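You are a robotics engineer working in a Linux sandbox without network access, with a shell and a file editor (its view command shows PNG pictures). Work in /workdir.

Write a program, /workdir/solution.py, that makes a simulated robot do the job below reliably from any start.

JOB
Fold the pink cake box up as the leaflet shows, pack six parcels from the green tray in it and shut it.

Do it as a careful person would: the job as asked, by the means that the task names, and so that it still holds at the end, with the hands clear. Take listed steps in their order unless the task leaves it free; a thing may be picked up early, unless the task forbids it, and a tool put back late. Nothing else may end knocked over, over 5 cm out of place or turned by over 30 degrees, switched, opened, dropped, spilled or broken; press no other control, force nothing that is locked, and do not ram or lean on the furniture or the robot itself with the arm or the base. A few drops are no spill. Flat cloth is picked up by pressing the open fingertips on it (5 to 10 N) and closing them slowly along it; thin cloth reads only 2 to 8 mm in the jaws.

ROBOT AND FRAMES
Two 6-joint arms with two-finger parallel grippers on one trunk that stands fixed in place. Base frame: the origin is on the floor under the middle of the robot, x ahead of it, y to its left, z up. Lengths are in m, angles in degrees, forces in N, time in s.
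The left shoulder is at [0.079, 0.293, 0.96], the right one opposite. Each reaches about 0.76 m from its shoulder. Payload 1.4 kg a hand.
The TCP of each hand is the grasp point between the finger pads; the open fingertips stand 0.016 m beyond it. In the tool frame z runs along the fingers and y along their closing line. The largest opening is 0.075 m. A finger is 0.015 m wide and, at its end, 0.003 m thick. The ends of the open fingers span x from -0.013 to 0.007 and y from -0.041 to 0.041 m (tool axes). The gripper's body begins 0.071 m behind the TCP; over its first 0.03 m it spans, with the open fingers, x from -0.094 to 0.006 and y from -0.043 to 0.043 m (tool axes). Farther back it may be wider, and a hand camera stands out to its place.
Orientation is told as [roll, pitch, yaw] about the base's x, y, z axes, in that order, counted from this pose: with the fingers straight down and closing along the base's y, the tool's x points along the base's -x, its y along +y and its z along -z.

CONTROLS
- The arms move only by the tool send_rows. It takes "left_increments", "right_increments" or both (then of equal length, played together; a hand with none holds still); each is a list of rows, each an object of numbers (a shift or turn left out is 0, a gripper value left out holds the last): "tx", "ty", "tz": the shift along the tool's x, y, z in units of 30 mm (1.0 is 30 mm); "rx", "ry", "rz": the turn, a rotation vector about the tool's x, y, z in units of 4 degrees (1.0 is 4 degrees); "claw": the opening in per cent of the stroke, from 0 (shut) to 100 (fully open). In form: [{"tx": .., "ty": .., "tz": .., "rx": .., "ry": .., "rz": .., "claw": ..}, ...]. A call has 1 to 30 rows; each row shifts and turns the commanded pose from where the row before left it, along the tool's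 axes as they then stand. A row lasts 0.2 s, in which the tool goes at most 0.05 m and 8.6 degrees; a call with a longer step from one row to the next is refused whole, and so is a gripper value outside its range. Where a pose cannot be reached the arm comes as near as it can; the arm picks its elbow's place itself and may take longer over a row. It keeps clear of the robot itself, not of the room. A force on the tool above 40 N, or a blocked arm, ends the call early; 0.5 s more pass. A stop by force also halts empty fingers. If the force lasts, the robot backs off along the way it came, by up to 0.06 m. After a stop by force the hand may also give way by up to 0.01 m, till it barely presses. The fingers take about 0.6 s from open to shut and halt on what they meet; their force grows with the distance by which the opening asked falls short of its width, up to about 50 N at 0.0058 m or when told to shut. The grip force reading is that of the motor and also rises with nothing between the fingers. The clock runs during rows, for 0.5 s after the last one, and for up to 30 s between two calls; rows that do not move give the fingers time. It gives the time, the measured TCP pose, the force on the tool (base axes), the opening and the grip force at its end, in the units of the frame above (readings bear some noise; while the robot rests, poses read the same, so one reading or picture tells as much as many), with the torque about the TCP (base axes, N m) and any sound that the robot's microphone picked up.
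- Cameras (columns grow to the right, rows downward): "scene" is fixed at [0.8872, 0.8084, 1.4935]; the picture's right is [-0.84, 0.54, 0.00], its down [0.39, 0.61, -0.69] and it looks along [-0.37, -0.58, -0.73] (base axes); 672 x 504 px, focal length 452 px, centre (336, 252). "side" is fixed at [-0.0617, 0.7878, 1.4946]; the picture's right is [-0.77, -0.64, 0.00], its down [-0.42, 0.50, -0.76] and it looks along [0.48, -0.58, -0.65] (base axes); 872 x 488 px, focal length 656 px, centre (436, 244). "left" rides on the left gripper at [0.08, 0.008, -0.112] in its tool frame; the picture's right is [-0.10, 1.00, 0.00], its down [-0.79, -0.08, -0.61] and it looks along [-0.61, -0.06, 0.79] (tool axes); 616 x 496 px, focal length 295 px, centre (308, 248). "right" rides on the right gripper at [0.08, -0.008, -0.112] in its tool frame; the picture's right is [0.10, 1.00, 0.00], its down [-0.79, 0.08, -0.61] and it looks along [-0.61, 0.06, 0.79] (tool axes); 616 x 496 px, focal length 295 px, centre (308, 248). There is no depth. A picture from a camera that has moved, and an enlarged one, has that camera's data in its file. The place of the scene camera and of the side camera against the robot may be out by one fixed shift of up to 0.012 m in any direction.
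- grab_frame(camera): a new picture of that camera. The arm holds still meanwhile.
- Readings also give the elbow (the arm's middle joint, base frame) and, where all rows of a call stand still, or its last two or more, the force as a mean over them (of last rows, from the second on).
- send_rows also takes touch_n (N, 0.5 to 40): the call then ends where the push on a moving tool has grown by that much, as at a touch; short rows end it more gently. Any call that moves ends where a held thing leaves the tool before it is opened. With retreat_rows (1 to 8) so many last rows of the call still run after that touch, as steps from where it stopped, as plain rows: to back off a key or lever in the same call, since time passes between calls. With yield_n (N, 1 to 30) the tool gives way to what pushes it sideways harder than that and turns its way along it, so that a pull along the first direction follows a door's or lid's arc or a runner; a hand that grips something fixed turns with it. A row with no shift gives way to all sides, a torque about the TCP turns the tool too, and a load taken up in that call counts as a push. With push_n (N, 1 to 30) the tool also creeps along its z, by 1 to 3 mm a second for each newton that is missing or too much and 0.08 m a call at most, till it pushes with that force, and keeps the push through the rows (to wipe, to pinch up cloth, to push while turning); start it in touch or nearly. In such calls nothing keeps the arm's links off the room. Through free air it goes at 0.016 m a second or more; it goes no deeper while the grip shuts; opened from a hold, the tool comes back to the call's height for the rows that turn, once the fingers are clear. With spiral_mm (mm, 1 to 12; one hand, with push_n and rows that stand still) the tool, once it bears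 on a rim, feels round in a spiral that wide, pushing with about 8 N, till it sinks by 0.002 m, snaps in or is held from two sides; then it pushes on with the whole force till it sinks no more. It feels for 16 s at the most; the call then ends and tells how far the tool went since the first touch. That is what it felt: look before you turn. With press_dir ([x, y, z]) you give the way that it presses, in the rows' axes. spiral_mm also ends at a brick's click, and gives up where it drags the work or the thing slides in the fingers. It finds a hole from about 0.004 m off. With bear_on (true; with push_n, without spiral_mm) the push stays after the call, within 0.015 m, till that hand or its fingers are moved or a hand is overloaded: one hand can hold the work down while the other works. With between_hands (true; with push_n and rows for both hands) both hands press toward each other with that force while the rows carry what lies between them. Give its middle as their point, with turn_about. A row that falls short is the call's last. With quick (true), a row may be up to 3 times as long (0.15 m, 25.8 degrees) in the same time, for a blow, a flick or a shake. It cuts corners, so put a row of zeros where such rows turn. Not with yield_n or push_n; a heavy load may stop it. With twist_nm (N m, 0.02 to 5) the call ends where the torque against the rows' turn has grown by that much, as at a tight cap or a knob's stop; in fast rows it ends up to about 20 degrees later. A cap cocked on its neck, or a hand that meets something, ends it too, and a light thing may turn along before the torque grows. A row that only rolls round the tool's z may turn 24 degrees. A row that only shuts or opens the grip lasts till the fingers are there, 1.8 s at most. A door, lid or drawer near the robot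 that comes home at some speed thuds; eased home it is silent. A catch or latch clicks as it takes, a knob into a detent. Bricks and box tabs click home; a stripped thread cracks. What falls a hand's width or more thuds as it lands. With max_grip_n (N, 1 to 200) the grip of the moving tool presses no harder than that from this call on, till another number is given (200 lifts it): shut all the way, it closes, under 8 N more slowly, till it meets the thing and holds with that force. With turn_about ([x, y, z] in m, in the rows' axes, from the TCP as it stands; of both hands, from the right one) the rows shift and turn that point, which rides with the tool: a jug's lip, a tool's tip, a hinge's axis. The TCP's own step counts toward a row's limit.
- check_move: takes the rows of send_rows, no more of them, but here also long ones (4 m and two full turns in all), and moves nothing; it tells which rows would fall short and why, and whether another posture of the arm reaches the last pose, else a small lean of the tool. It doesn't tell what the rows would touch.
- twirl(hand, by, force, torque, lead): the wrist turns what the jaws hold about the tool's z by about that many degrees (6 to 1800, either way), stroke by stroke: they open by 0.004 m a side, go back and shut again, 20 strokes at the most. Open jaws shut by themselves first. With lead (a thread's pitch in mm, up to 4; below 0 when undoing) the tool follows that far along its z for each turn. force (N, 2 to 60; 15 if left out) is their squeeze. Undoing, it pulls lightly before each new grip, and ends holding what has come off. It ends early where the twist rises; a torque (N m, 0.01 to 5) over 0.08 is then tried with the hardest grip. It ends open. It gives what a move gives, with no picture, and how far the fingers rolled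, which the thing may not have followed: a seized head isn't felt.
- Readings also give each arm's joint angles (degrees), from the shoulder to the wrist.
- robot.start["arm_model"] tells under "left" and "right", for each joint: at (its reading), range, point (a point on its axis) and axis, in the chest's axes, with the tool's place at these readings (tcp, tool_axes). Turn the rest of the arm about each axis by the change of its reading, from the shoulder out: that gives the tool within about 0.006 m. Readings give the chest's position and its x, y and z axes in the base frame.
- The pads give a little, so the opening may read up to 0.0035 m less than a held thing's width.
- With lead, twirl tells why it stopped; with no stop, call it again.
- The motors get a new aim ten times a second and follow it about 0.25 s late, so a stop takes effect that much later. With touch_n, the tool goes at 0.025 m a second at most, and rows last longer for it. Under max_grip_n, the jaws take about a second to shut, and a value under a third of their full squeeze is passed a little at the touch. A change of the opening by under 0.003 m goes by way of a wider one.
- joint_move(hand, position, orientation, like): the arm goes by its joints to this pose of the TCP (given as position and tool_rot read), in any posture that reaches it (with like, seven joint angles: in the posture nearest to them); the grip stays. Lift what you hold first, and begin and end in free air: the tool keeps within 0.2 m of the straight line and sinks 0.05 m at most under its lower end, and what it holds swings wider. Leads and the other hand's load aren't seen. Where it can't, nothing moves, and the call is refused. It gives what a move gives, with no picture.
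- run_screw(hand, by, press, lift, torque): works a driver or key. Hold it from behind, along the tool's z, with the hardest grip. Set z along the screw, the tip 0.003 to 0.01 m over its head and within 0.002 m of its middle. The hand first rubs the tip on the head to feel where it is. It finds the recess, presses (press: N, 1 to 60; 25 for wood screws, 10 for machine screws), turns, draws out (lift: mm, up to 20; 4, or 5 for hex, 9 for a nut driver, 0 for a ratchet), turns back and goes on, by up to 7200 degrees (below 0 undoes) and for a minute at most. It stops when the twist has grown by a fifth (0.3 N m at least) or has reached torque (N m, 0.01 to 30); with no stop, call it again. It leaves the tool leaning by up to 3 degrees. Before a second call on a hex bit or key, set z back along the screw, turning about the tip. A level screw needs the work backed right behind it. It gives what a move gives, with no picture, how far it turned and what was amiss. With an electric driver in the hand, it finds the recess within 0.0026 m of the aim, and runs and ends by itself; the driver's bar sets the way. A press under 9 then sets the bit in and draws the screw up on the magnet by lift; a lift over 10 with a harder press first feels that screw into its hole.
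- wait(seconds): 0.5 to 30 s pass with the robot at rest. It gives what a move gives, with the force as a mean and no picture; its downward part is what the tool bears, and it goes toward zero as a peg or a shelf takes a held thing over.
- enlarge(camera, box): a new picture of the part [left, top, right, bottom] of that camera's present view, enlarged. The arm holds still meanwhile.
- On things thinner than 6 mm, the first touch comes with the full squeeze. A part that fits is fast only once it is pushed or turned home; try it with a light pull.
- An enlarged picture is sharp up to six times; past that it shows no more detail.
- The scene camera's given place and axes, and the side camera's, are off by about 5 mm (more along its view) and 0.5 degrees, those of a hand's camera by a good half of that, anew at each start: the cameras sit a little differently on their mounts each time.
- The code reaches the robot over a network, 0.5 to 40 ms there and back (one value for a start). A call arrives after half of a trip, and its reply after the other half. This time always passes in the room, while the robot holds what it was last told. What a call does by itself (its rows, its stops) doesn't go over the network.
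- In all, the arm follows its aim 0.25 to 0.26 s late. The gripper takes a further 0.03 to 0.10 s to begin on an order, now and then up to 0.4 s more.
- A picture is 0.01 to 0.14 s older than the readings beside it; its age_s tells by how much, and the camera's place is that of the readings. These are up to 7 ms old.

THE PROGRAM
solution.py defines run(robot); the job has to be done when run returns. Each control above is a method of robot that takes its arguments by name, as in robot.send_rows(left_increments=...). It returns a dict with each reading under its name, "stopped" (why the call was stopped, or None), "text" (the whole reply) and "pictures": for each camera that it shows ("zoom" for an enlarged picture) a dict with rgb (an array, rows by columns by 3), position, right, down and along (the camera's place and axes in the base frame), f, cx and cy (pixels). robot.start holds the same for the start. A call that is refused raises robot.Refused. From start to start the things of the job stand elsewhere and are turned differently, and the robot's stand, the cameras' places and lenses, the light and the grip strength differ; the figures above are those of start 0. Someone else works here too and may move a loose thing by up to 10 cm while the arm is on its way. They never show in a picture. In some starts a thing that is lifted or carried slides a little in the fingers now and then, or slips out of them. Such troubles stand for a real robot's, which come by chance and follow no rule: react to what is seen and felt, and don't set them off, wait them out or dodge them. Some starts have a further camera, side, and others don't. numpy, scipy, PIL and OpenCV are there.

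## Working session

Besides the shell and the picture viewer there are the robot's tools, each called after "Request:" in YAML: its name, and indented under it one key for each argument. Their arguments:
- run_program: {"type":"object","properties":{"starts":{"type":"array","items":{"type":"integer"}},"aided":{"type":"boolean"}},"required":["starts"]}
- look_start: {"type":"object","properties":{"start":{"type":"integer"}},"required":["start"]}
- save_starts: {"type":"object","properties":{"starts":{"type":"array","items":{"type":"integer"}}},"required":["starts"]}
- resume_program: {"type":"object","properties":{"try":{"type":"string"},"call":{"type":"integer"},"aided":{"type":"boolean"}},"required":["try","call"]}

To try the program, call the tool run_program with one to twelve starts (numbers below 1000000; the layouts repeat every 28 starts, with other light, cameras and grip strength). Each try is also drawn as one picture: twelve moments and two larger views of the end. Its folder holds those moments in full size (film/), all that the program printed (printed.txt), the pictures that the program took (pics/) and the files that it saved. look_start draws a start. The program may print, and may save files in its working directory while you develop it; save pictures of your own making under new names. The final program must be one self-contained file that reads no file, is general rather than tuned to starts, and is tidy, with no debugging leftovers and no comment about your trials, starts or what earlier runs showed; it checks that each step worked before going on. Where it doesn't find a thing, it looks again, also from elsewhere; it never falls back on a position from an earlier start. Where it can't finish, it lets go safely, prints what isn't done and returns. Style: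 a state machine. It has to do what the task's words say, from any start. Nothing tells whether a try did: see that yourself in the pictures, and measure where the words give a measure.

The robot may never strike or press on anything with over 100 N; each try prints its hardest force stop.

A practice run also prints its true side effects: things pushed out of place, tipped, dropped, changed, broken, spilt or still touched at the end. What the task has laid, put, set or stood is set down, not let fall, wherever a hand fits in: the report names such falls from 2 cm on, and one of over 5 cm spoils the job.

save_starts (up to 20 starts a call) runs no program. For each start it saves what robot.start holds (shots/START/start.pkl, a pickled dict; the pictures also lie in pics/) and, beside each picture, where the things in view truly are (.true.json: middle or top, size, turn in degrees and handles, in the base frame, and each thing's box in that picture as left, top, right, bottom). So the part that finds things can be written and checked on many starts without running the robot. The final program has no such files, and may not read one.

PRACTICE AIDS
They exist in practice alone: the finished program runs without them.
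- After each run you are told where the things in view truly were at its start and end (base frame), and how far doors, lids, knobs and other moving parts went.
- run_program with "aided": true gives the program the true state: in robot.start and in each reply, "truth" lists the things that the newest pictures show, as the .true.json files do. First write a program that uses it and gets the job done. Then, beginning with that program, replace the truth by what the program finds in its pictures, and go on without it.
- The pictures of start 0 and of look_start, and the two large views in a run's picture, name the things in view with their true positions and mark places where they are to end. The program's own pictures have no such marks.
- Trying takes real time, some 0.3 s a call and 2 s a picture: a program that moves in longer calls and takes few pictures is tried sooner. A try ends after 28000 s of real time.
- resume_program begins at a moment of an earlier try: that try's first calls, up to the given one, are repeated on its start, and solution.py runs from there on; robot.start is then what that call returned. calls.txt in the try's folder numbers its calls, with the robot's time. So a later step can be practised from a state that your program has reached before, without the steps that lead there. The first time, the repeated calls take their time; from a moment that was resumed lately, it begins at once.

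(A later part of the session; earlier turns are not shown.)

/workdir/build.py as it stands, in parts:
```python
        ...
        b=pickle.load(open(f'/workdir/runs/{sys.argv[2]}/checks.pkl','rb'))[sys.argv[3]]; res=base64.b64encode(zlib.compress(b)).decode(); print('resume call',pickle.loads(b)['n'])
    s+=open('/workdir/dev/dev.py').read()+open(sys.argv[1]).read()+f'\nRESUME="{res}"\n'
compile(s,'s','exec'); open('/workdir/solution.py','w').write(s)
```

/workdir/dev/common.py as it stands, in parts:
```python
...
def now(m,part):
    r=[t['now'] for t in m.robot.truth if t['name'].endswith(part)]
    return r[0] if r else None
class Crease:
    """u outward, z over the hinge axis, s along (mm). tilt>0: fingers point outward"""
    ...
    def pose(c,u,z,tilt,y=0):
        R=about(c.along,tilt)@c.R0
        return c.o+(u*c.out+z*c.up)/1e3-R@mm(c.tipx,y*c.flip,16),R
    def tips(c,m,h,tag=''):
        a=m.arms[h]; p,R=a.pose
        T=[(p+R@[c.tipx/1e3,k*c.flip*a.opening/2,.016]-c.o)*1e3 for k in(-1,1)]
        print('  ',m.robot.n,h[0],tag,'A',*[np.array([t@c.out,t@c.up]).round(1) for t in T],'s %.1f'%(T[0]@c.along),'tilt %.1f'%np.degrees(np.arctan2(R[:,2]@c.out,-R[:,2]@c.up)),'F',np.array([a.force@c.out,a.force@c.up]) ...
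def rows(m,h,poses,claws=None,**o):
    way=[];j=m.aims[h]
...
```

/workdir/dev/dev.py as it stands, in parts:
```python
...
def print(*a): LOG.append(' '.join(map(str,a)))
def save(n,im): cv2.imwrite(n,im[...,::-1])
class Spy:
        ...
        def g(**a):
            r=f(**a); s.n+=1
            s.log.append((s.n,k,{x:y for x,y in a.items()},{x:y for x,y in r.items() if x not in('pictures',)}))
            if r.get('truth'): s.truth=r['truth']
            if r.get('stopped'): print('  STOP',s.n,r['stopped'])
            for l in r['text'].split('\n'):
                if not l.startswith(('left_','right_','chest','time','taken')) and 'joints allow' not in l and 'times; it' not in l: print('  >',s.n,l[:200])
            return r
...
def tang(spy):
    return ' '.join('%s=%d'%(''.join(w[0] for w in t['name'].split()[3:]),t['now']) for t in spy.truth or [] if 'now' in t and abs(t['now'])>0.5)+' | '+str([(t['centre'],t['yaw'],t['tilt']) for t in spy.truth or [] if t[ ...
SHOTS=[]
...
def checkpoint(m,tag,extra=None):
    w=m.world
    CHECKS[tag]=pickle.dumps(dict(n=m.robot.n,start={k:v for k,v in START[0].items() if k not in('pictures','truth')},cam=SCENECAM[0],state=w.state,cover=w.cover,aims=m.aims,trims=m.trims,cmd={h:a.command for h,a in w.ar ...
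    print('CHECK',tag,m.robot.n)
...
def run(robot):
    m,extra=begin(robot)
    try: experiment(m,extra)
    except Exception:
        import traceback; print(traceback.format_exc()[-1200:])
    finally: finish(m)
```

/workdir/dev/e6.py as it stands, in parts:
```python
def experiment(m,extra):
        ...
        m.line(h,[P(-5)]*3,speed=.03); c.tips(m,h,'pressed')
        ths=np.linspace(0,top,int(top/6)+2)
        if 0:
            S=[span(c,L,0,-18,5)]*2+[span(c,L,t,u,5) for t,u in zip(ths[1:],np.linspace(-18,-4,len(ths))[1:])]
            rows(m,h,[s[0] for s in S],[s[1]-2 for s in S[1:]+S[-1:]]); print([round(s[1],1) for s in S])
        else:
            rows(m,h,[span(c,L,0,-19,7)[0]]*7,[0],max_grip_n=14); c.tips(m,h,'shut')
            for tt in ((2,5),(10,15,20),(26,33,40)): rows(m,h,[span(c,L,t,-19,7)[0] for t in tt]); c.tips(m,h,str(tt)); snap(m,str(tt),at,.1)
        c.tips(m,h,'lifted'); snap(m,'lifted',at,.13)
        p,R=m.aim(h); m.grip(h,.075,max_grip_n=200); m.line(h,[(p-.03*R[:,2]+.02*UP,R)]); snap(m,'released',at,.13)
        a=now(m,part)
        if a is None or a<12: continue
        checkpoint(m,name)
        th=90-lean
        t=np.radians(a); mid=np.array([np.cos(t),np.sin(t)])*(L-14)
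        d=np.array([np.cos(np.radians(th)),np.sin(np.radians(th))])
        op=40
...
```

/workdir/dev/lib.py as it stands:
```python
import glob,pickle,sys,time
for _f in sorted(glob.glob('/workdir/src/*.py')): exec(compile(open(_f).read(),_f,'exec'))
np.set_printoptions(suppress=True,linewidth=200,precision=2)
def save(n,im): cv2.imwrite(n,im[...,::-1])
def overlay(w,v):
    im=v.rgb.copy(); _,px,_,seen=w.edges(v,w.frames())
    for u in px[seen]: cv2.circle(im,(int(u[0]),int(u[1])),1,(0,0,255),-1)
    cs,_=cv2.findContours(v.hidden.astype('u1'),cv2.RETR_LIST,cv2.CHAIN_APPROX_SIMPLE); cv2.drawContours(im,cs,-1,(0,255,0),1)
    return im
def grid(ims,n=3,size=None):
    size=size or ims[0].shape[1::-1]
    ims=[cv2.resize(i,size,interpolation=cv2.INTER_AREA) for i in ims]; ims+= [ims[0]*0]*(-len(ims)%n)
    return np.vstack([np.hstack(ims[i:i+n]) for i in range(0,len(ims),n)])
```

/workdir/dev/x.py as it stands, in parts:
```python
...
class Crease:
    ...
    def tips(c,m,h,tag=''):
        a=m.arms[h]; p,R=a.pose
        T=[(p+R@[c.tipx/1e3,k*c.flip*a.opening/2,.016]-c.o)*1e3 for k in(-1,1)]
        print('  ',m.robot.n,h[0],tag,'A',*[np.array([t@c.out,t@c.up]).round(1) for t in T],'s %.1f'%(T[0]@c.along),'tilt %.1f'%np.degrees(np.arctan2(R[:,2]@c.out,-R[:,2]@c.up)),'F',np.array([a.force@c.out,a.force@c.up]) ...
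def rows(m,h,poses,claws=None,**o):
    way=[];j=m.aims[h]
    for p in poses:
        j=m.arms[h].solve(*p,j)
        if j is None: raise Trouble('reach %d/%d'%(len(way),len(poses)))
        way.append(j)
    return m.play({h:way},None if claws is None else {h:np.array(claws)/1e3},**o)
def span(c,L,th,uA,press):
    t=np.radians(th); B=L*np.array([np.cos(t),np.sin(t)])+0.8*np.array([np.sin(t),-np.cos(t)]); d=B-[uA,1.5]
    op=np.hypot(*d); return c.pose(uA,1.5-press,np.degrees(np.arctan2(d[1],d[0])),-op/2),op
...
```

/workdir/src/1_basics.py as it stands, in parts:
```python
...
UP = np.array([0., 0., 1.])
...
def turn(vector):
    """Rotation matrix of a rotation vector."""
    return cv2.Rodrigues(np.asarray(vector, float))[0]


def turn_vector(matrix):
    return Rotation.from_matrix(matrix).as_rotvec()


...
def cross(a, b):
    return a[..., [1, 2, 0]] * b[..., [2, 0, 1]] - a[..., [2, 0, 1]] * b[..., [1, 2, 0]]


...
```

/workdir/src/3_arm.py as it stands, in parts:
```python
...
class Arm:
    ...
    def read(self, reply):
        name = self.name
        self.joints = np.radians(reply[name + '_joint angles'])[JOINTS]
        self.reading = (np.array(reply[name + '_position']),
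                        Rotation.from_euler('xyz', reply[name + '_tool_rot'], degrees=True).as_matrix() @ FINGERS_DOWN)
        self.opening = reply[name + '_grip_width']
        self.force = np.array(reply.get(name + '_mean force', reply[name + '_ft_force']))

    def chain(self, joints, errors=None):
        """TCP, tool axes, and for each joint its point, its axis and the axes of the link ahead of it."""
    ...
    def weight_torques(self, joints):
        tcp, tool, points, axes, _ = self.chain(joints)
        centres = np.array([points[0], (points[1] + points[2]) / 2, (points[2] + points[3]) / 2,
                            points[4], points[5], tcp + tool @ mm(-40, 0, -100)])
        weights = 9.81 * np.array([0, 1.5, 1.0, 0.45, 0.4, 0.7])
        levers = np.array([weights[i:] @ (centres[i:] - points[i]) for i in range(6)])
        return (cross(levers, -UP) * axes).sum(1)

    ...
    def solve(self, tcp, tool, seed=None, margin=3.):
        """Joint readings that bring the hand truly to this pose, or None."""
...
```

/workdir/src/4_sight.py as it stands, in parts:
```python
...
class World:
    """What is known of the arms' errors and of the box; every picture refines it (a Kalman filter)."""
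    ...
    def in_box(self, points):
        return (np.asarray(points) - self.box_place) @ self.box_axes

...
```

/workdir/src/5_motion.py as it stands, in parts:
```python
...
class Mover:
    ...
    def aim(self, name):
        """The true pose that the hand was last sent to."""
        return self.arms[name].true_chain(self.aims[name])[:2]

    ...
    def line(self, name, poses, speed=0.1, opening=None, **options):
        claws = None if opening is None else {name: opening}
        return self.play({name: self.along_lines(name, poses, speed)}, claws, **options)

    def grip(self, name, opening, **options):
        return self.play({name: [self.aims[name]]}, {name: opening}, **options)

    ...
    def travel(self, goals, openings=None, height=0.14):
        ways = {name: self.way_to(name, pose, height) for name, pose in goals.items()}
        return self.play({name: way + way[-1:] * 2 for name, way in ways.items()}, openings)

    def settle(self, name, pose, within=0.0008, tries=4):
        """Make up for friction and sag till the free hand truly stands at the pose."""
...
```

Request:
resume_program:
  try: "runs/008_start18"
  call: 29
  aided: true

```text
start 18: the program ran to its end; ended at 64 s after 14 calls; force stops 0; side effects: none; picture: runs/015_start18/film.png
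truly, at the start (base frame, m): pink cake box middle [0.433, 0.112, 0.721], turned 5.0 degrees; parcel middle [0.474, -0.32, 0.733], turned 89.0 degrees; pink cake box inside top [0.433, 0.114, 0.723], turned 5.0 degrees; parcel middle [0.481, -0.227, 0.733], turned 82.0 degrees; parcel middle [0.396, -0.315, 0.733], turned 84.0 degrees; parcel middle [0.403, -0.221, 0.733], turned 91.0 degrees; parcel middle [0.318, -0.309, 0.733], turned 88.0 degrees; parcel middle [0.325, -0.215, 0.733], turned 83.0 degrees; pink cake box left front ear middle [0.324, -0.01, 0.721], turned to -0.0 degrees (shut 90.0, open 0.0); pink cake box left side middle [0.315, 0.102, 0.721], turned to 0.0 degrees (shut 90.0, open 0.0); pink cake box front wall middle [0.443, 0.001, 0.721], turned to -0.0 degrees (shut 90.0, open 0.0); pink cake box wall top middle [0.445, -0.026, 0.721], turned to -0.0 degrees (shut 90.0, open 0.0); pink cake box inner wall middle [0.448, -0.054, 0.721], turned to -0.0 degrees (shut 90.0, open 0.0); pink cake box left back ear middle [0.305, 0.212, 0.721], turned to 0.0 degrees (shut 90.0, open 0.0); green tray middle [0.399, -0.268, 0.726], turned 86.0 degrees; pink cake box back wall middle [0.424, 0.223, 0.721], turned to -0.0 degrees (shut 90.0, open 0.0)
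truly, at the end (base frame, m): pink cake box middle [0.432, 0.112, 0.722], turned 5.0 degrees; parcel middle [0.474, -0.32, 0.733], turned 89.0 degrees; pink cake box inside top [0.432, 0.114, 0.723], turned 5.0 degrees; parcel middle [0.481, -0.227, 0.733], turned 82.0 degrees; parcel middle [0.396, -0.315, 0.733], turned 84.0 degrees; parcel middle [0.403, -0.221, 0.733], turned 91.0 degrees; parcel middle [0.318, -0.309, 0.733], turned 88.0 degrees; parcel middle [0.325, -0.215, 0.733], turned 83.0 degrees; pink cake box left side middle [0.314, 0.102, 0.723], turned to 3.9 degrees (shut 90.0, open 0.0); pink cake box left front ear middle [0.323, -0.01, 0.723], turned to 0.1 degrees (shut 90.0, open 0.0); pink cake box left back ear middle [0.304, 0.213, 0.723], turned to 0.1 degrees (shut 90.0, open 0.0); pink cake box front wall middle [0.442, 0.001, 0.722], turned to 0.0 degrees (shut 90.0, open 0.0); pink cake box back wall middle [0.423, 0.223, 0.722], turned to -0.0 degrees (shut 90.0, open 0.0); pink cake box wall top middle [0.444, -0.026, 0.722], turned to -0.0 degrees (shut 90.0, open 0.0); pink cake box inner wall middle [0.446, -0.054, 0.722], turned to -0.0 degrees (shut 90.0, open 0.0); pink cake box right side middle [0.551, 0.122, 0.722], turned to 0.0 degrees (shut 90.0, open 0.0)
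truly, parts that move: pink cake box left front ear turns from 90 (shut) to 0 (open) degrees: -0 at the start, -0 to 0.1 on the way, 0.1 at the end; pink cake box left side turns from 90 (shut) to 0 (open) degrees: 0 at the start, 0 to 20.1 on the way, 3.9 at the end; pink cake box front wall turns from 90 (shut) to 0 (open) degrees: -0 at the start, -0 to -0 on the way, 0 at the end; pink cake box wall top turns from 90 (shut) to 0 (open) degrees: -0 at the start, -0 to -0 on the way, -0 at the end; pink cake box inner wall turns from 90 (shut) to 0 (open) degrees: -0 at the start, -0 to -0 on the way, -0 at the end; pink cake box left back ear turns from 90 (shut) to 0 (open) degrees: 0 at the start, 0 to 0.1 on the way, 0.1 at the end; pink cake box back wall turns from 90 (shut) to 0 (open) degrees: -0 at the start, -0 to 0.1 on the way, -0 at the end; pink cake box left lid wing turns from 90 (shut) to 0 (open) degrees: 0 at the start, 0 to 0 on the way, 0 at the end
```

```bash
cd /workdir; ./p
```

```text
/workdir/runs/015_start18
   31 l above A [-20.9   7.7] [54.   5.9] s -0.1 tilt -1.3 F [-0.3  1.9] w 0.0749 0.1
   32 l pressed A [-20.1   1.7] [54.4 -0.4] s 1.5 tilt -1.6 F [ 5.7 19.2] w 0.0746 0.0
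   33 l shut A [-19.1   1.4] [48.5 -1.1] s 1.6 tilt -2.2 F [ 3.  21.9] w 0.0677 13.5
   34 l (2, 5) A [-19.4   1.4] [48.3  2.6] s 1.2 tilt 1.0 F [ 5.8 20. ] w 0.0677 13.1
35 (2, 5) ls=4 | [([0.433, 0.112, 0.721], 5.0, 0)]
   36 l (10, 15, 20) A [-18.5   1.6] [45.3 15.3] s 1.1 tilt 12.2 F [ 3.5 17.9] w 0.0653 8.5
37 (10, 15, 20) ls=20 | [([0.433, 0.112, 0.721], 5.0, 0)]
   38 l (26, 33, 40) A [-16.7   2.8] [30.6 26.3] s 0.3 tilt 26.4 F [-1.6 10.9] w 0.0528 0.1
39 (26, 33, 40) ls=3 | [([0.432, 0.112, 0.721], 5.0, 0)]
   39 l lifted A [-16.7   2.8] [30.6 26.3] s 0.3 tilt 26.4 F [-1.6 10.9] w 0.0528 0.1
40 lifted ls=3 | [([0.431, 0.112, 0.721], 5.0, 0)]
43 released ls=3 | [([0.432, 0.112, 0.722], 5.0, 0)]
Traceback (most recent call last):
  File "solution.py", line 749, in run
    try: experiment(m,extra)
         ~~~~~~~~~~^^^^^^^^^
  File "solution.py", line 813, in experiment
    m.travel({h:P(15)},{h:.074},height=0.1); m.settle(h,P(6)); c.tips(m,h,'above')
    ~~~~~~~~^^^^^^^^^^^^^^^^^^^^^^^^^^^^^^^
  File "solution.py", line 677, in travel
    ways = {name: self.way_to(name, pose, height) for name, pose in goals.items()}
                  ~~~~~~~~~~~^^^^^^^^^^^^^^^^^^^^
  File "solution.py", line 663, in way_to
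    raise Trouble(f'the {name} hand cannot reach {np.round(pose[0], 3)}')
<run_path>.Trouble: the left hand cannot reach [0.54 0.12 0.75]
```

```bash
cd /workdir; python3 - <<'E'
s=open('dev/e6.py').read()
a=s.index("        if 0:"); b=s.index("        c.tips(m,h,'lifted')")
s=s[:a]+"""        rows(m,h,[span(c,L,0,-17,7)[0]]*3,[64]); c.tips(m,h,'shut')
        ths=np.linspace(0,top,int(top/6)+2)[1:]
        S=[span(c,L,t,u,7+t/12) for t,u in zip(ths,np.linspace(-15,-5,len(ths)))]
        rows(m,h,[s[0] for s in S],[s[1]-2 for s in S]); print([round(float(s[1]),1) for s in S])
"""+s[b:]
open('dev/e6.py','w').write(s)
E
./b e6 008_start18 cal
```

```text
resume call 29
```

Request:
resume_program:
  try: "runs/008_start18"
  call: 29
  aided: true

```text
start 18: the program ran to its end; ended at 61 s after 9 calls; force stops 0; side effects: none; picture: runs/016_start18/film.png
truly, at the start (base frame, m): pink cake box middle [0.433, 0.112, 0.721], turned 5.0 degrees; parcel middle [0.474, -0.32, 0.733], turned 89.0 degrees; pink cake box inside top [0.433, 0.114, 0.723], turned 5.0 degrees; parcel middle [0.481, -0.227, 0.733], turned 82.0 degrees; parcel middle [0.396, -0.315, 0.733], turned 84.0 degrees; parcel middle [0.403, -0.221, 0.733], turned 91.0 degrees; parcel middle [0.318, -0.309, 0.733], turned 88.0 degrees; parcel middle [0.325, -0.215, 0.733], turned 83.0 degrees; pink cake box left front ear middle [0.324, -0.01, 0.721], turned to -0.0 degrees (shut 90.0, open 0.0); pink cake box left side middle [0.315, 0.102, 0.721], turned to 0.0 degrees (shut 90.0, open 0.0); pink cake box front wall middle [0.443, 0.001, 0.721], turned to -0.0 degrees (shut 90.0, open 0.0); pink cake box wall top middle [0.445, -0.026, 0.721], turned to -0.0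 degrees (shut 90.0, open 0.0); pink cake box inner wall middle [0.448, -0.054, 0.721], turned to -0.0 degrees (shut 90.0, open 0.0); pink cake box left back ear middle [0.305, 0.212, 0.721], turned to 0.0 degrees (shut 90.0, open 0.0); green tray middle [0.399, -0.268, 0.726], turned 86.0 degrees; pink cake box back wall middle [0.424, 0.223, 0.721], turned to -0.0 degrees (shut 90.0, open 0.0)
truly, at the end (base frame, m): pink cake box middle [0.438, 0.113, 0.721], turned 5.0 degrees; parcel middle [0.474, -0.32, 0.733], turned 89.0 degrees; pink cake box inside top [0.438, 0.115, 0.723], turned 5.0 degrees; parcel middle [0.481, -0.227, 0.733], turned 82.0 degrees; parcel middle [0.396, -0.315, 0.733], turned 84.0 degrees; parcel middle [0.403, -0.221, 0.733], turned 91.0 degrees; parcel middle [0.318, -0.309, 0.733], turned 88.0 degrees; parcel middle [0.325, -0.215, 0.733], turned 83.0 degrees; pink cake box left side middle [0.32, 0.102, 0.722], turned to 0.7 degrees (shut 90.0, open 0.0); pink cake box left front ear middle [0.33, -0.01, 0.722], turned to 0.6 degrees (shut 90.0, open 0.0); pink cake box left back ear middle [0.309, 0.212, 0.722], turned to 0.1 degrees (shut 90.0, open 0.0); pink cake box front wall middle [0.449, 0.003, 0.722], turned to 0.5 degrees (shut 90.0, open 0.0); pink cake box back wall middle [0.428, 0.224, 0.721], turned to 0.0 degrees (shut 90.0, open 0.0); pink cake box wall top middle [0.451, -0.025, 0.722], turned to -0.1 degrees (shut 90.0, open 0.0); pink cake box inner wall middle [0.454, -0.052, 0.722], turned to -0.1 degrees (shut 90.0, open 0.0); pink cake box right side middle [0.557, 0.125, 0.722], turned to 0.0 degrees (shut 90.0, open 0.0)
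truly, parts that move: pink cake box left front ear turns from 90 (shut) to 0 (open) degrees: -0 at the start, -0 to 0.6 on the way, 0.6 at the end; pink cake box left side turns from 90 (shut) to 0 (open) degrees: 0 at the start, 0 to 0.7 on the way, 0.7 at the end; pink cake box front wall turns from 90 (shut) to 0 (open) degrees: -0 at the start, -0 to 0.9 on the way, 0.5 at the end; pink cake box wall top turns from 90 (shut) to 0 (open) degrees: -0 at the start, -0.1 to -0 on the way, -0.1 at the end; pink cake box inner wall turns from 90 (shut) to 0 (open) degrees: -0 at the start, -0.1 to -0 on the way, -0.1 at the end; pink cake box left back ear turns from 90 (shut) to 0 (open) degrees: 0 at the start, 0 to 0.1 on the way, 0.1 at the end; pink cake box back wall turns from 90 (shut) to 0 (open) degrees: -0 at the start, -0 to 0.1 on the way, 0 at the end; pink cake box left lid wing turns from 90 (shut) to 0 (open) degrees: 0 at the start, 0 to 0 on the way, 0 at the end
```

```bash
cd /workdir; ./p | grep -v '^  File\|^    '
```

```text
/workdir/runs/016_start18
   31 l above A [-20.9   7.8] [54.  6.] s -0.1 tilt -1.3 F [-0.2  2. ] w 0.0749 0.1
   32 l pressed A [-20.4   1.8] [54.2 -0.3] s 1.3 tilt -1.6 F [ 5.5 18.5] w 0.0746 0.0
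   33 l shut A [-18.3   1.3] [47.7 -1. ] s 1.4 tilt -2.1 F [ 5.3 20.7] w 0.066 13.0
[63.9, 62.0, 60.0, 58.0, 56.0, 54.0, 52.2]
   34 l lifted A [-7.5  1.4] [33.8 28.6] s 0.3 tilt 33.3 F [-6.3 19. ] w 0.0495 0.0
35 lifted ls=0 lfe=0 fw=0 | [([0.437, 0.113, 0.721], 5.0, 0)]
38 released ls=0 lfe=0 | [([0.438, 0.113, 0.721], 5.0, 0)]
Traceback (most recent call last):
<run_path>.Trouble: the left hand cannot reach [0.54 0.12 0.75]
```

```bash
cd /workdir; python3 - <<'E'
s=open('dev/e6.py').read()
a=s.index("        rows(m,h,[span(c,L,0,-17,7)"); b=s.index("        c.tips(m,h,'lifted')")
s=s[:a]+"""        rows(m,h,[span(c,L,0,-18,5)[0]]*3,[64]); c.tips(m,h,'shut')
        ths=np.linspace(0,top,int(top/6)+2)[1:]
        S=[span(c,L,t,u,5+t/10) for t,u in zip(ths,np.linspace(-17,-7,len(ths)))]
        cl=[64-3.2*np.ceil((64-(s[1]-2.5))/3.2) for s in S]
        rows(m,h,[s[0] for s in S],cl); print([round(float(s[1]),1) for s in S],np.array(cl))
"""+s[b:]
open('dev/e6.py','w').write(s)
E
./b e6 008_start18 cal
```

```text
resume call 29
```

Request:
resume_program:
  try: "runs/008_start18"
  call: 29
  aided: true

```text
start 18: the program ran to its end; ended at 61 s after 9 calls; force stops 0; side effects: none; picture: runs/017_start18/film.png
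truly, at the start (base frame, m): pink cake box middle [0.433, 0.112, 0.721], turned 5.0 degrees; parcel middle [0.474, -0.32, 0.733], turned 89.0 degrees; pink cake box inside top [0.433, 0.114, 0.723], turned 5.0 degrees; parcel middle [0.481, -0.227, 0.733], turned 82.0 degrees; parcel middle [0.396, -0.315, 0.733], turned 84.0 degrees; parcel middle [0.403, -0.221, 0.733], turned 91.0 degrees; parcel middle [0.318, -0.309, 0.733], turned 88.0 degrees; parcel middle [0.325, -0.215, 0.733], turned 83.0 degrees; pink cake box left front ear middle [0.324, -0.01, 0.721], turned to -0.0 degrees (shut 90.0, open 0.0); pink cake box left side middle [0.315, 0.102, 0.721], turned to 0.0 degrees (shut 90.0, open 0.0); pink cake box front wall middle [0.443, 0.001, 0.721], turned to -0.0 degrees (shut 90.0, open 0.0); pink cake box wall top middle [0.445, -0.026, 0.721], turned to -0.0 degrees (shut 90.0, open 0.0); pink cake box inner wall middle [0.448, -0.054, 0.721], turned to -0.0 degrees (shut 90.0, open 0.0); pink cake box left back ear middle [0.305, 0.212, 0.721], turned to 0.0 degrees (shut 90.0, open 0.0); green tray middle [0.399, -0.268, 0.726], turned 86.0 degrees; pink cake box back wall middle [0.424, 0.223, 0.721], turned to -0.0 degrees (shut 90.0, open 0.0)
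truly, at the end (base frame, m): pink cake box middle [0.438, 0.114, 0.722], turned 5.0 degrees; parcel middle [0.474, -0.32, 0.733], turned 89.0 degrees; pink cake box inside top [0.438, 0.115, 0.723], turned 5.0 degrees; parcel middle [0.481, -0.227, 0.733], turned 82.0 degrees; parcel middle [0.396, -0.315, 0.733], turned 84.0 degrees; parcel middle [0.403, -0.221, 0.733], turned 91.0 degrees; parcel middle [0.318, -0.309, 0.733], turned 88.0 degrees; parcel middle [0.325, -0.215, 0.733], turned 83.0 degrees; pink cake box left side middle [0.32, 0.102, 0.722], turned to 0.1 degrees (shut 90.0, open 0.0); pink cake box left front ear middle [0.33, -0.01, 0.722], turned to 0.0 degrees (shut 90.0, open 0.0); pink cake box left back ear middle [0.309, 0.213, 0.722], turned to 0.2 degrees (shut 90.0, open 0.0); pink cake box front wall middle [0.449, 0.003, 0.722], turned to 0.6 degrees (shut 90.0, open 0.0); pink cake box back wall middle [0.428, 0.224, 0.721], turned to -0.0 degrees (shut 90.0, open 0.0); pink cake box wall top middle [0.451, -0.025, 0.722], turned to -0.1 degrees (shut 90.0, open 0.0); pink cake box inner wall middle [0.454, -0.052, 0.722], turned to -0.0 degrees (shut 90.0, open 0.0); pink cake box right side middle [0.557, 0.125, 0.722], turned to 0.0 degrees (shut 90.0, open 0.0)
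truly, parts that move: pink cake box left front ear turns from 90 (shut) to 0 (open) degrees: -0 at the start, -0 to -0 on the way, 0 at the end; pink cake box left side turns from 90 (shut) to 0 (open) degrees: 0 at the start, 0 to 0.1 on the way, 0.1 at the end; pink cake box front wall turns from 90 (shut) to 0 (open) degrees: -0 at the start, -0 to 0.6 on the way, 0.6 at the end; pink cake box wall top turns from 90 (shut) to 0 (open) degrees: -0 at the start, -0.1 to -0 on the way, -0.1 at the end; pink cake box inner wall turns from 90 (shut) to 0 (open) degrees: -0 at the start, -0 to -0 on the way, -0 at the end; pink cake box left back ear turns from 90 (shut) to 0 (open) degrees: 0 at the start, 0 to 0.2 on the way, 0.2 at the end; pink cake box back wall turns from 90 (shut) to 0 (open) degrees: -0 at the start, -0 to 0.2 on the way, -0 at the end; pink cake box left lid wing turns from 90 (shut) to 0 (open) degrees: 0 at the start, 0 to 0 on the way, 0 at the end
```

```bash
cd /workdir; ./p | grep -v '^  File\|^    '
```

```text
/workdir/runs/017_start18
   31 l above A [-20.9   7.7] [54.   5.9] s -0.1 tilt -1.3 F [-0.3  1.9] w 0.0749 0.1
   32 l pressed A [-20.1   1.7] [54.5 -0.2] s 1.5 tilt -1.5 F [ 5.4 18. ] w 0.0746 0.0
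   33 l shut A [-18.3   1.9] [47.7 -0.7] s 1.5 tilt -2.3 F [ 3.3 17.6] w 0.066 12.9
[65.9, 64.0, 62.0, 59.9, 57.8, 55.8, 53.8] [60.8 60.8 57.6 54.4 54.4 51.2 51.2]
   34 l lifted A [-9.3  2. ] [33.4 28.9] s -0.0 tilt 32.2 F [-5.3 17.2] w 0.0505 0.0
35 lifted fw=0 | [([0.437, 0.113, 0.721], 5.0, 0)]
38 released fw=0 | [([0.438, 0.114, 0.722], 5.0, 0)]
Traceback (most recent call last):
<run_path>.Trouble: the left hand cannot reach [0.54 0.12 0.75]
```

```bash
cd /workdir; python3 - <<'E'
import pickle,numpy as np
for r in ('011','015','017'):
    L=pickle.load(open(f'runs/{r}_start18/log.pkl','rb'))
    print(r)
    for n,k,a,rep in L:
        if n<32: continue
        if 'left_grip_width' in rep:
            rows=a.get('left_increments',[])
            print(n,k,rep['time'],rep['left_grip_width'],rep['left_finger_force'],rep['left_ft_force'],len(rows),[round(x['claw'],1) for x in rows if 'claw' in x][:3],[round(x['rx']*4,1) for x in rows][:4],[t['now'] for t in rep.get('truth',[]) if t['name'].endswith('left side')])
print(L[3][3]['text'])
E
cat runs/015_start18/calls.txt | tail -12 | cut -c1-200
```

```text
011
32 send_rows 55.4 0.0581 0.2 [-0.6, 1.5, 1.9] 2 [] [0.0, 0.0] [0.0]
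33 send_rows 56.3 0.0581 0.1 [-1.5, 2.1, 1.9] 2 [] [0.0, 0.0] [0.0]
34 send_rows 57.2 0.0581 0.1 [-2.8, 1.2, 1.5] 2 [] [0.0, 0.0] [0.0]
35 send_rows 58.2 0.0581 0.1 [-1.8, 2.7, 0.7] 2 [] [0.0, 0.0] [0.0]
36 send_rows 59.1 0.0581 0.2 [1.0, -1.1, 0.6] 2 [] [0.0, 0.0] [0.0]
37 send_rows 60.6 0.0578 0.1 [-4.8, -0.3, 17.3] 5 [] [0.0, -0.0, -0.0, 0.0] [0.0]
38 send_rows 62.9 0.0495 13.6 [-4.6, -1.7, 13.6] 9 [0.0, 0.0, 0.0] [-0.0, -0.0, 0.0, 0.0] [0.0]
40 send_rows 64.5 0.0488 10.2 [-4.8, -0.4, 12.5] 5 [] [2.7, 2.7, 2.7, 0.0] [8.1]
42 send_rows 66.2 0.0482 5.9 [-2.2, -1.5, 11.5] 6 [] [2.5, 2.5, 2.5, 2.5] [18.8]
44 send_rows 68.2 0.0281 0.1 [-2.8, 2.7, 2.9] 7 [] [3.0, 3.0, 3.0, 3.0] [3.2]
46 send_rows 69.1 0.065 0.1 [1.5, -1.6, -1.3] 2 [86.7, 86.7] [0.0, 0.0] [3.2]
015
32 send_rows 56.0 0.0746 0.0 [-5.3, -1.4, 19.4] 4 [] [0.0, -0.0, 0.0, 0.0] [0.0]
33 send_rows 57.9 0.0677 13.5 [-3.4, -4.9, 22.5] 7 [0.0, 0.0, 0.0] [-0.1, 0.0, 0.0, 0.0] [-0.0]
34 send_rows 58.9 0.0677 13.1 [-5.4, -4.3, 20.0] 2 [] [1.4, 2.2] [4.5]
36 send_rows 60.6 0.0653 8.5 [-3.3, -2.3, 17.9] 3 [] [3.6, 3.6, 3.6] [20.1]
38 send_rows 61.8 0.0528 0.1 [1.8, -2.1, 10.9] 3 [] [4.4, 5.1, 5.2] [3.9]
41 send_rows 62.8 0.0742 0.1 [4.0, -4.5, 15.3] 1 [100.0] [0.0] [3.9]
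42 send_rows 63.9 0.0749 0.1 [1.1, -0.6, -1.8] 3 [] [-0.0, -0.0, -0.0] [3.9]
017
32 send_rows 56.0 0.0746 0.0 [-5.2, -1.0, 18.6] 4 [] [0.0, -0.0, 0.0, 0.0] [0.0]
33 send_rows 57.1 0.066 12.9 [-3.4, -4.4, 17.9] 3 [85.3, 85.3, 85.3] [-0.2, 0.0, 0.0] [0.0]
34 send_rows 59.1 0.0505 0.0 [5.7, -4.1, 17.2] 7 [81.1, 81.1, 76.8] [4.2, 4.4, 4.7, 4.9] [0.1]
36 send_rows 60.0 0.0739 0.0 [3.4, -2.9, 20.1] 1 [100.0] [0.0] [0.1]
37 send_rows 61.1 0.0746 0.0 [0.0, -1.0, -1.4] 3 [] [-0.0, -0.0, -0.0] [0.1]
time: 57.1
left_position: [0.3212, 0.0971, 0.736]
left_tool_rot: [2.1, -1.5, -86.7]
left_ft_force: [-3.4, -4.4, 17.9]
left_mean force: [-3.06, -3.16, 17.65]
left_moment: [0.07, -0.42, 0.0]
left_grip_width: 0.066
left_finger_force: 12.9
left_joint angles: [43.3, 38.5, 0.0, 114.0, 25.0, 90.4, -43.4]
left_elbow: [0.194, 0.1738, 1.1669]
right_position: [0.2835, -0.42, 0.9272]
right_tool_rot: [0.2, -0.8, -23.0]
right_ft_force: [0.9, 0.1, -0.8]
right_mean force: [0.39, -0.4, -0.39]
right_moment: [0.02, 0.0, 0.01]
right_grip_width: 0.0749
right_finger_force: 0.0
right_joint angles: [-27.6, 6.1, 0.0, 110.1, 63.0, 89.8, -4.6]
right_elbow: [0.102, -0.3219, 1.223]
left joints allow a turn about the tool's z of: [70.0, -170.0]
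chest position: [-0.0002, -0.0001, 0.9601]
chest axes: [[1.0, 0.0, 0.0003], [0.0, 1.0, 0.0001], [-0.0003, -0.0001, 1.0]]
32 56.0 s send_rows
33 57.9 s send_rows
34 58.9 s send_rows
35 58.9 s enlarge
36 60.6 s send_rows
37 60.6 s enlarge
38 61.8 s send_rows
39 61.8 s enlarge
40 61.8 s enlarge
41 62.8 s send_rows
42 63.9 s send_rows
43 63.9 s enlarge
```

```bash
cd /workdir; ./p 015 >/dev/null; ls runs/015_start18 runs/015_start18/pics | head -30; python3 - <<'E'
import cv2,glob,numpy as np
fs=sorted(glob.glob('/workdir/runs/015_start18/pics/*zoom*.png'))[:3]
cv2.imwrite('/workdir/pics/g.png',np.hstack([cv2.imread(f) for f in fs]))
E
```

```text
runs/015_start18:
calls.txt
checks.pkl
film
film.png
log.pkl
log.txt
pics
printed.txt
shots0.png
solution.py

runs/015_start18/pics:
038_left.json
038_left.png
045_zoom.json
045_zoom.png
047_zoom.json
047_zoom.png
049_zoom.json
049_zoom.png
050_zoom.json
050_zoom.png
054_zoom.json
054_zoom.png
```

View /workdir/pics/g.png

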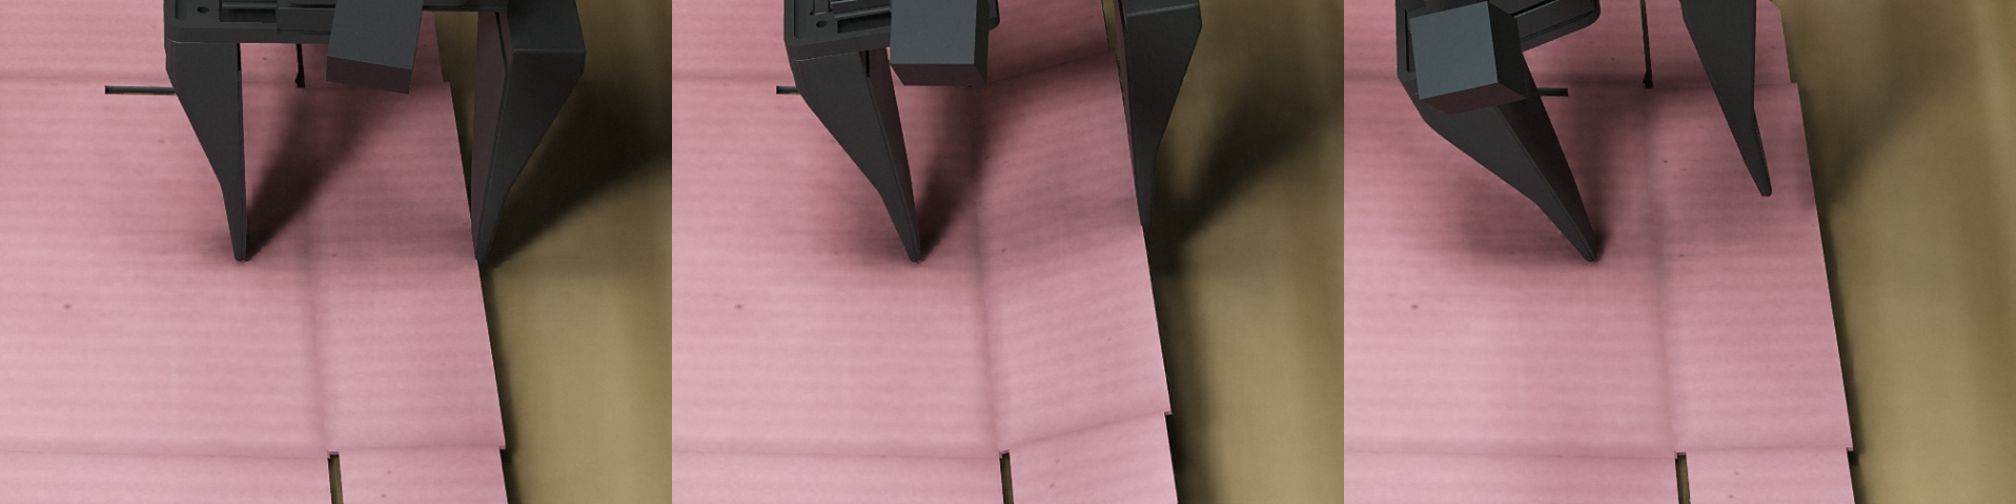

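```bash
cd /workdir; python3 - <<'E'
s=open('dev/common.py').read()
s=s.replace("'w',a.opening,m.reply[h+'_finger_force'])\ndef rows","'w',a.opening,m.reply[h+'_finger_force'],tang(m.robot).split('|')[0])\ndef rows")
open('dev/common.py','w').write(s)
s=open('dev/dev.py').read()
s=s.replace("'%s=%d'%","'%s=%.1f'%").replace("print(traceback.format_exc()[-1200:])","print(traceback.format_exc()[-400:])")
open('dev/dev.py','w').write(s)
E
cat > dev/e7.py <<'E'
def experiment(m,extra):
    w=m.world; h='left'; L=49.05
    for name,part,uA,press,S,flip,s,pitch in (('near','left side',-8,12,20,-1,0,0),):
        c=Crease(w,name,s,pitch,flip); at=w.in_box(c.o)
        op=L-uA+6
        P=lambda z:c.pose(uA-1,1.5+z,-2.2,-op/2)
        m.travel({h:P(15)},{h:op/1e3},height=0.1); m.settle(h,P(6))
        m.line(h,[P(-press)]*3,speed=.03); c.tips(m,h,'pressed')
        rows(m,h,[span(c,L,0,uA,press)[0]]*7,[0],max_grip_n=S); c.tips(m,h,'shut')
        for t in (3,6,10,14,18,22,26,30,34,38,42):
            rows(m,h,[span(c,L,t,uA,press)[0]]); c.tips(m,h,str(t))
            if t>6 and now(m,part)<t-10: break
        p,R=m.aim(h); m.grip(h,.075,max_grip_n=200); m.line(h,[(p-.03*R[:,2]+.02*UP,R)]); c.tips(m,h,'released')
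        checkpoint(m,name)
E
./b e7 008_start18 cal
```

```text
resume call 29
```

Request:
resume_program:
  try: "runs/008_start18"
  call: 29
  aided: true

```text
start 18: the program ran to its end; ended at 67 s after 13 calls; force stops 1, the hardest at 40 N; side effects: none; picture: runs/018_start18/film.png
truly, at the start (base frame, m): pink cake box middle [0.433, 0.112, 0.721], turned 5.0 degrees; parcel middle [0.474, -0.32, 0.733], turned 89.0 degrees; pink cake box inside top [0.433, 0.114, 0.723], turned 5.0 degrees; parcel middle [0.481, -0.227, 0.733], turned 82.0 degrees; parcel middle [0.396, -0.315, 0.733], turned 84.0 degrees; parcel middle [0.403, -0.221, 0.733], turned 91.0 degrees; parcel middle [0.318, -0.309, 0.733], turned 88.0 degrees; parcel middle [0.325, -0.215, 0.733], turned 83.0 degrees; pink cake box left front ear middle [0.324, -0.01, 0.721], turned to -0.0 degrees (shut 90.0, open 0.0); pink cake box left side middle [0.315, 0.102, 0.721], turned to 0.0 degrees (shut 90.0, open 0.0); pink cake box front wall middle [0.443, 0.001, 0.721], turned to -0.0 degrees (shut 90.0, open 0.0); pink cake box wall top middle [0.445, -0.026, 0.721], turned to -0.0 degrees (shut 90.0, open 0.0); pink cake box inner wall middle [0.448, -0.054, 0.721], turned to -0.0 degrees (shut 90.0, open 0.0); pink cake box left back ear middle [0.305, 0.212, 0.721], turned to 0.0 degrees (shut 90.0, open 0.0); green tray middle [0.399, -0.268, 0.726], turned 86.0 degrees; pink cake box back wall middle [0.424, 0.223, 0.721], turned to -0.0 degrees (shut 90.0, open 0.0)
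truly, at the end (base frame, m): pink cake box middle [0.436, 0.114, 0.721], turned 5.0 degrees; parcel middle [0.474, -0.32, 0.733], turned 89.0 degrees; pink cake box inside top [0.436, 0.116, 0.723], turned 5.0 degrees; parcel middle [0.481, -0.227, 0.733], turned 82.0 degrees; parcel middle [0.396, -0.315, 0.733], turned 84.0 degrees; parcel middle [0.403, -0.221, 0.733], turned 91.0 degrees; parcel middle [0.318, -0.309, 0.733], turned 88.0 degrees; parcel middle [0.325, -0.215, 0.733], turned 83.0 degrees; pink cake box left side middle [0.317, 0.103, 0.723], turned to 4.1 degrees (shut 90.0, open 0.0); pink cake box left front ear middle [0.328, -0.009, 0.723], turned to -0.0 degrees (shut 90.0, open 0.0); pink cake box left back ear middle [0.308, 0.214, 0.723], turned to 0.1 degrees (shut 90.0, open 0.0); pink cake box front wall middle [0.446, 0.003, 0.722], turned to 0.1 degrees (shut 90.0, open 0.0); pink cake box back wall middle [0.426, 0.225, 0.722], turned to 0.0 degrees (shut 90.0, open 0.0); pink cake box wall top middle [0.449, -0.025, 0.722], turned to -0.0 degrees (shut 90.0, open 0.0); pink cake box inner wall middle [0.451, -0.052, 0.722], turned to -0.0 degrees (shut 90.0, open 0.0); pink cake box left lid wing middle [0.308, 0.324, 0.722], turned to 0.0 degrees (shut 90.0, open 0.0)
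truly, parts that move: pink cake box left front ear turns from 90 (shut) to 0 (open) degrees: -0 at the start, -0 to -0 on the way, -0 at the end; pink cake box left side turns from 90 (shut) to 0 (open) degrees: 0 at the start, 0 to 18 on the way, 4.1 at the end; pink cake box front wall turns from 90 (shut) to 0 (open) degrees: -0 at the start, -0 to 0.1 on the way, 0.1 at the end; pink cake box wall top turns from 90 (shut) to 0 (open) degrees: -0 at the start, -0 to -0 on the way, -0 at the end; pink cake box inner wall turns from 90 (shut) to 0 (open) degrees: -0 at the start, -0 to -0 on the way, -0 at the end; pink cake box left back ear turns from 90 (shut) to 0 (open) degrees: 0 at the start, 0 to 0.1 on the way, 0.1 at the end; pink cake box back wall turns from 90 (shut) to 0 (open) degrees: -0 at the start, -0 to 0.1 on the way, 0 at the end; pink cake box left lid wing turns from 90 (shut) to 0 (open) degrees: 0 at the start, 0 to 0 on the way, 0 at the end
```

```bash
cd /workdir; ./p
```

```text
/workdir/runs/018_start18
   33 l pressed A [-6.6 -1.6] [55.8 -3.3] s 3.2 tilt -1.6 F [ 8.1 30.6] w 0.0624 0.0  
   34 l shut A [-5.1 -1.7] [50.3 -3.7] s 4.0 tilt -2.0 F [ 6.5 30. ] w 0.0554 18.8  
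   35 l 3 A [-6.8 -0.5] [48.6 -0.7] s 2.5 tilt -0.3 F [ 6.8 30.2] w 0.0554 18.4 ls=2.6 
   36 l 6 A [-6.6 -0.5] [48.7  2. ] s 3.1 tilt 2.7 F [ 5.9 29.6] w 0.0554 18.5 ls=6.0 
   37 l 10 A [-6.1 -0.2] [48.7  5.7] s 3.0 tilt 6.1 F [ 4.4 27.9] w 0.0551 17.7 ls=10.0 
   38 l 14 A [-6.2  0.1] [48.2  9.4] s 2.4 tilt 9.7 F [ 3.2 25.9] w 0.0551 16.5 ls=14.3 
   39 l 18 A [-2.4  0.6] [47.  12.7] s 2.8 tilt 13.8 F [ 1.6 25.2] w 0.0508 13.8 ls=18.0 
  STOP 40 stopped in row 1 (left hand): the force on the tool passed its limit at 40 N (the readings are from after the stop); the commanded pose is now the measured one
  > 40 stops so far: 1, the hardest at 40 N
  > 40 stopped in row 1 (left hand): the force on the tool passed its limit at 40 N (the readings are from after the stop); the commanded pose is now the measured one
   40 l 22 A [0.6 3.8] [43.7 17.2] s 1.6 tilt 17.3 F [-2.6  6.9] w 0.0452 0.0 ls=4.1 
  > 41 stops so far: 1, the hardest at 40 N
  > 42 stops so far: 1, the hardest at 40 N
   42 l released A [-22.4  42.2] [49.1 64.2] s -0.7 tilt 17.1 F [ 0.6 -2.4] w 0.0749 0.0 ls=4.1 
CHECK near 42
```

```bash
cd /workdir
cat > dev/a6.py <<'E'
exec(open('dev/lib.py').read())
d=pickle.loads(pickle.load(open('runs/008_start18/checks.pkl','rb'))['cal'])
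D=[]
for r in range(9,19):
    try: L=pickle.load(open(f'runs/0{r:02d}_start18/log.pkl','rb'))
    except: continue
    w=World(d['start']); cmd=dict(d['cmd'])
    for n,k,a,rep in L:
        if k!='send_rows': continue
        if rep['stopped'] or 'out of reach' in rep['text']: break
        for h,arm in w.arms.items():
            if h+'_increments' not in a: continue
            p,R=cmd[h]
            for x in a[h+'_increments']:
                p=p+R@np.array([x['tx'],x['ty'],x['tz']])*.03; R=R@turn(np.radians(4*np.array([x['rx'],x['ry'],x['rz']])))
            cmd[h]=p,R; arm.read(rep)
            tcp,tool,pts,ax,_=arm.chain(arm.joints); J=np.vstack([cross(ax,tcp-pts).T,ax.T])
            e=np.linalg.solve(J,np.r_[arm.reading[0]-p,turn_vector(arm.reading[1]@R.T)])
            D.append((h=='left',*np.degrees(e),*(J.T@np.r_[arm.force,rep[h+'_moment']]),*arm.weight_torques(arm.joints)))
D=np.array(D); print(D.shape)
import matplotlib; matplotlib.use('Agg')
E
sed -i '$d' dev/a6.py; cat >> dev/a6.py <<'E'
D=D[D[:,0]>0]
for i in range(6):
    e,t,g=D[:,1+i],D[:,7+i],D[:,13+i]
    A=np.c_[t,np.ones(len(t))]; k=np.linalg.lstsq(A,e,rcond=None)[0]
    print(i,'deg/Nm %.3f off %.2f'%tuple(k),'res',np.std(e-A@k).round(3),'range e',e.min().round(2),e.max().round(2),'t',t.min().round(2),t.max().round(2))
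E
python3 dev/a6.py
```

```text
(96, 19)
0 deg/Nm 0.175 off -0.02 res 0.096 range e -0.25 0.67 t -0.32 2.88
1 deg/Nm 0.159 off -0.20 res 0.191 range e -1.76 0.43 t -9.56 0.75
2 deg/Nm 0.093 off 0.15 res 0.221 range e -0.54 0.87 t -4.75 1.19
3 deg/Nm 1.870 off 0.36 res 0.954 range e -1.27 7.44 t -0.74 1.92
4 deg/Nm 2.000 off -0.06 res 0.658 range e -4.42 1.72 t -0.84 0.33
5 deg/Nm 5.071 off -0.02 res 0.488 range e -1.28 1.85 t -0.13 0.27
```

```bash
cd /workdir; cat >> dev/a6.py <<'E'
im=np.full((600,1200,3),255,'u1')
for i in range(6):
    e,t=D[:,1+i],D[:,7+i]; ox,oy=400*(i%3),300*(i//3)
    X=lambda v:int(ox+30+340*(v-t.min())/np.ptp(t)); Y=lambda v:int(oy+270-240*(v-e.min())/np.ptp(e))
    cv2.line(im,(X(0),oy),(X(0),oy+300),(200,200,200)); cv2.line(im,(ox,Y(0)),(ox+400,Y(0)),(200,200,200))
    for k,(a,b) in enumerate(zip(t,e)): cv2.circle(im,(X(a),Y(b)),3,(int(255*k/len(t)),0,255-int(255*k/len(t))),-1)
save('pics/g.png',im)
print(D[-12:,1:13])
E
python3 dev/a6.py | tail -12
```

```text
[[-0.04 -1.44 -0.27  3.04 -0.81  1.06 -0.06 -7.8  -4.12  0.76 -0.26  0.14]
 [ 0.08  0.2   0.4  -1.27 -0.35  0.57  0.19  0.33 -0.06 -0.33 -0.17  0.03]
 [-0.1  -0.14 -0.2   0.73 -0.64 -0.49  0.02 -0.26 -0.08  0.08 -0.02 -0.05]
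 [-0.13 -0.37 -0.05  0.66 -0.62 -0.31 -0.29 -0.26  0.34  0.39  0.12  0.03]
 [-0.07 -0.35  0.1   0.43 -0.55 -0.26 -0.14 -0.58 -0.28  0.07  0.08  0.02]
 [ 0.2  -1.56 -0.44  3.34  0.26  0.08  2.88 -9.29 -3.76  0.76  0.15  0.1 ]
 [ 0.37 -1.59 -0.2   3.09  0.75  0.24  2.57 -9.31 -4.21  0.5   0.2   0.14]
 [ 0.67 -1.56 -0.38  2.83  1.44  0.62  2.8  -9.53 -4.19  0.6   0.12  0.01]
 [ 0.5  -1.5  -0.44  2.99  1.18  0.43  2.81 -9.56 -4.42  0.6   0.08 -0.03]
 [ 0.53 -1.63 -0.21  2.74  1.14  0.42  2.44 -9.23 -4.37  0.62  0.06 -0.06]
 [ 0.39 -1.76 -0.07  2.52  0.75  0.28  2.12 -8.81 -4.26  0.6  -0.   -0.08]
 [ 0.2  -1.65 -0.1   2.71  0.16  0.71  1.13 -8.43 -3.77  1.02  0.03  0.07]]
```

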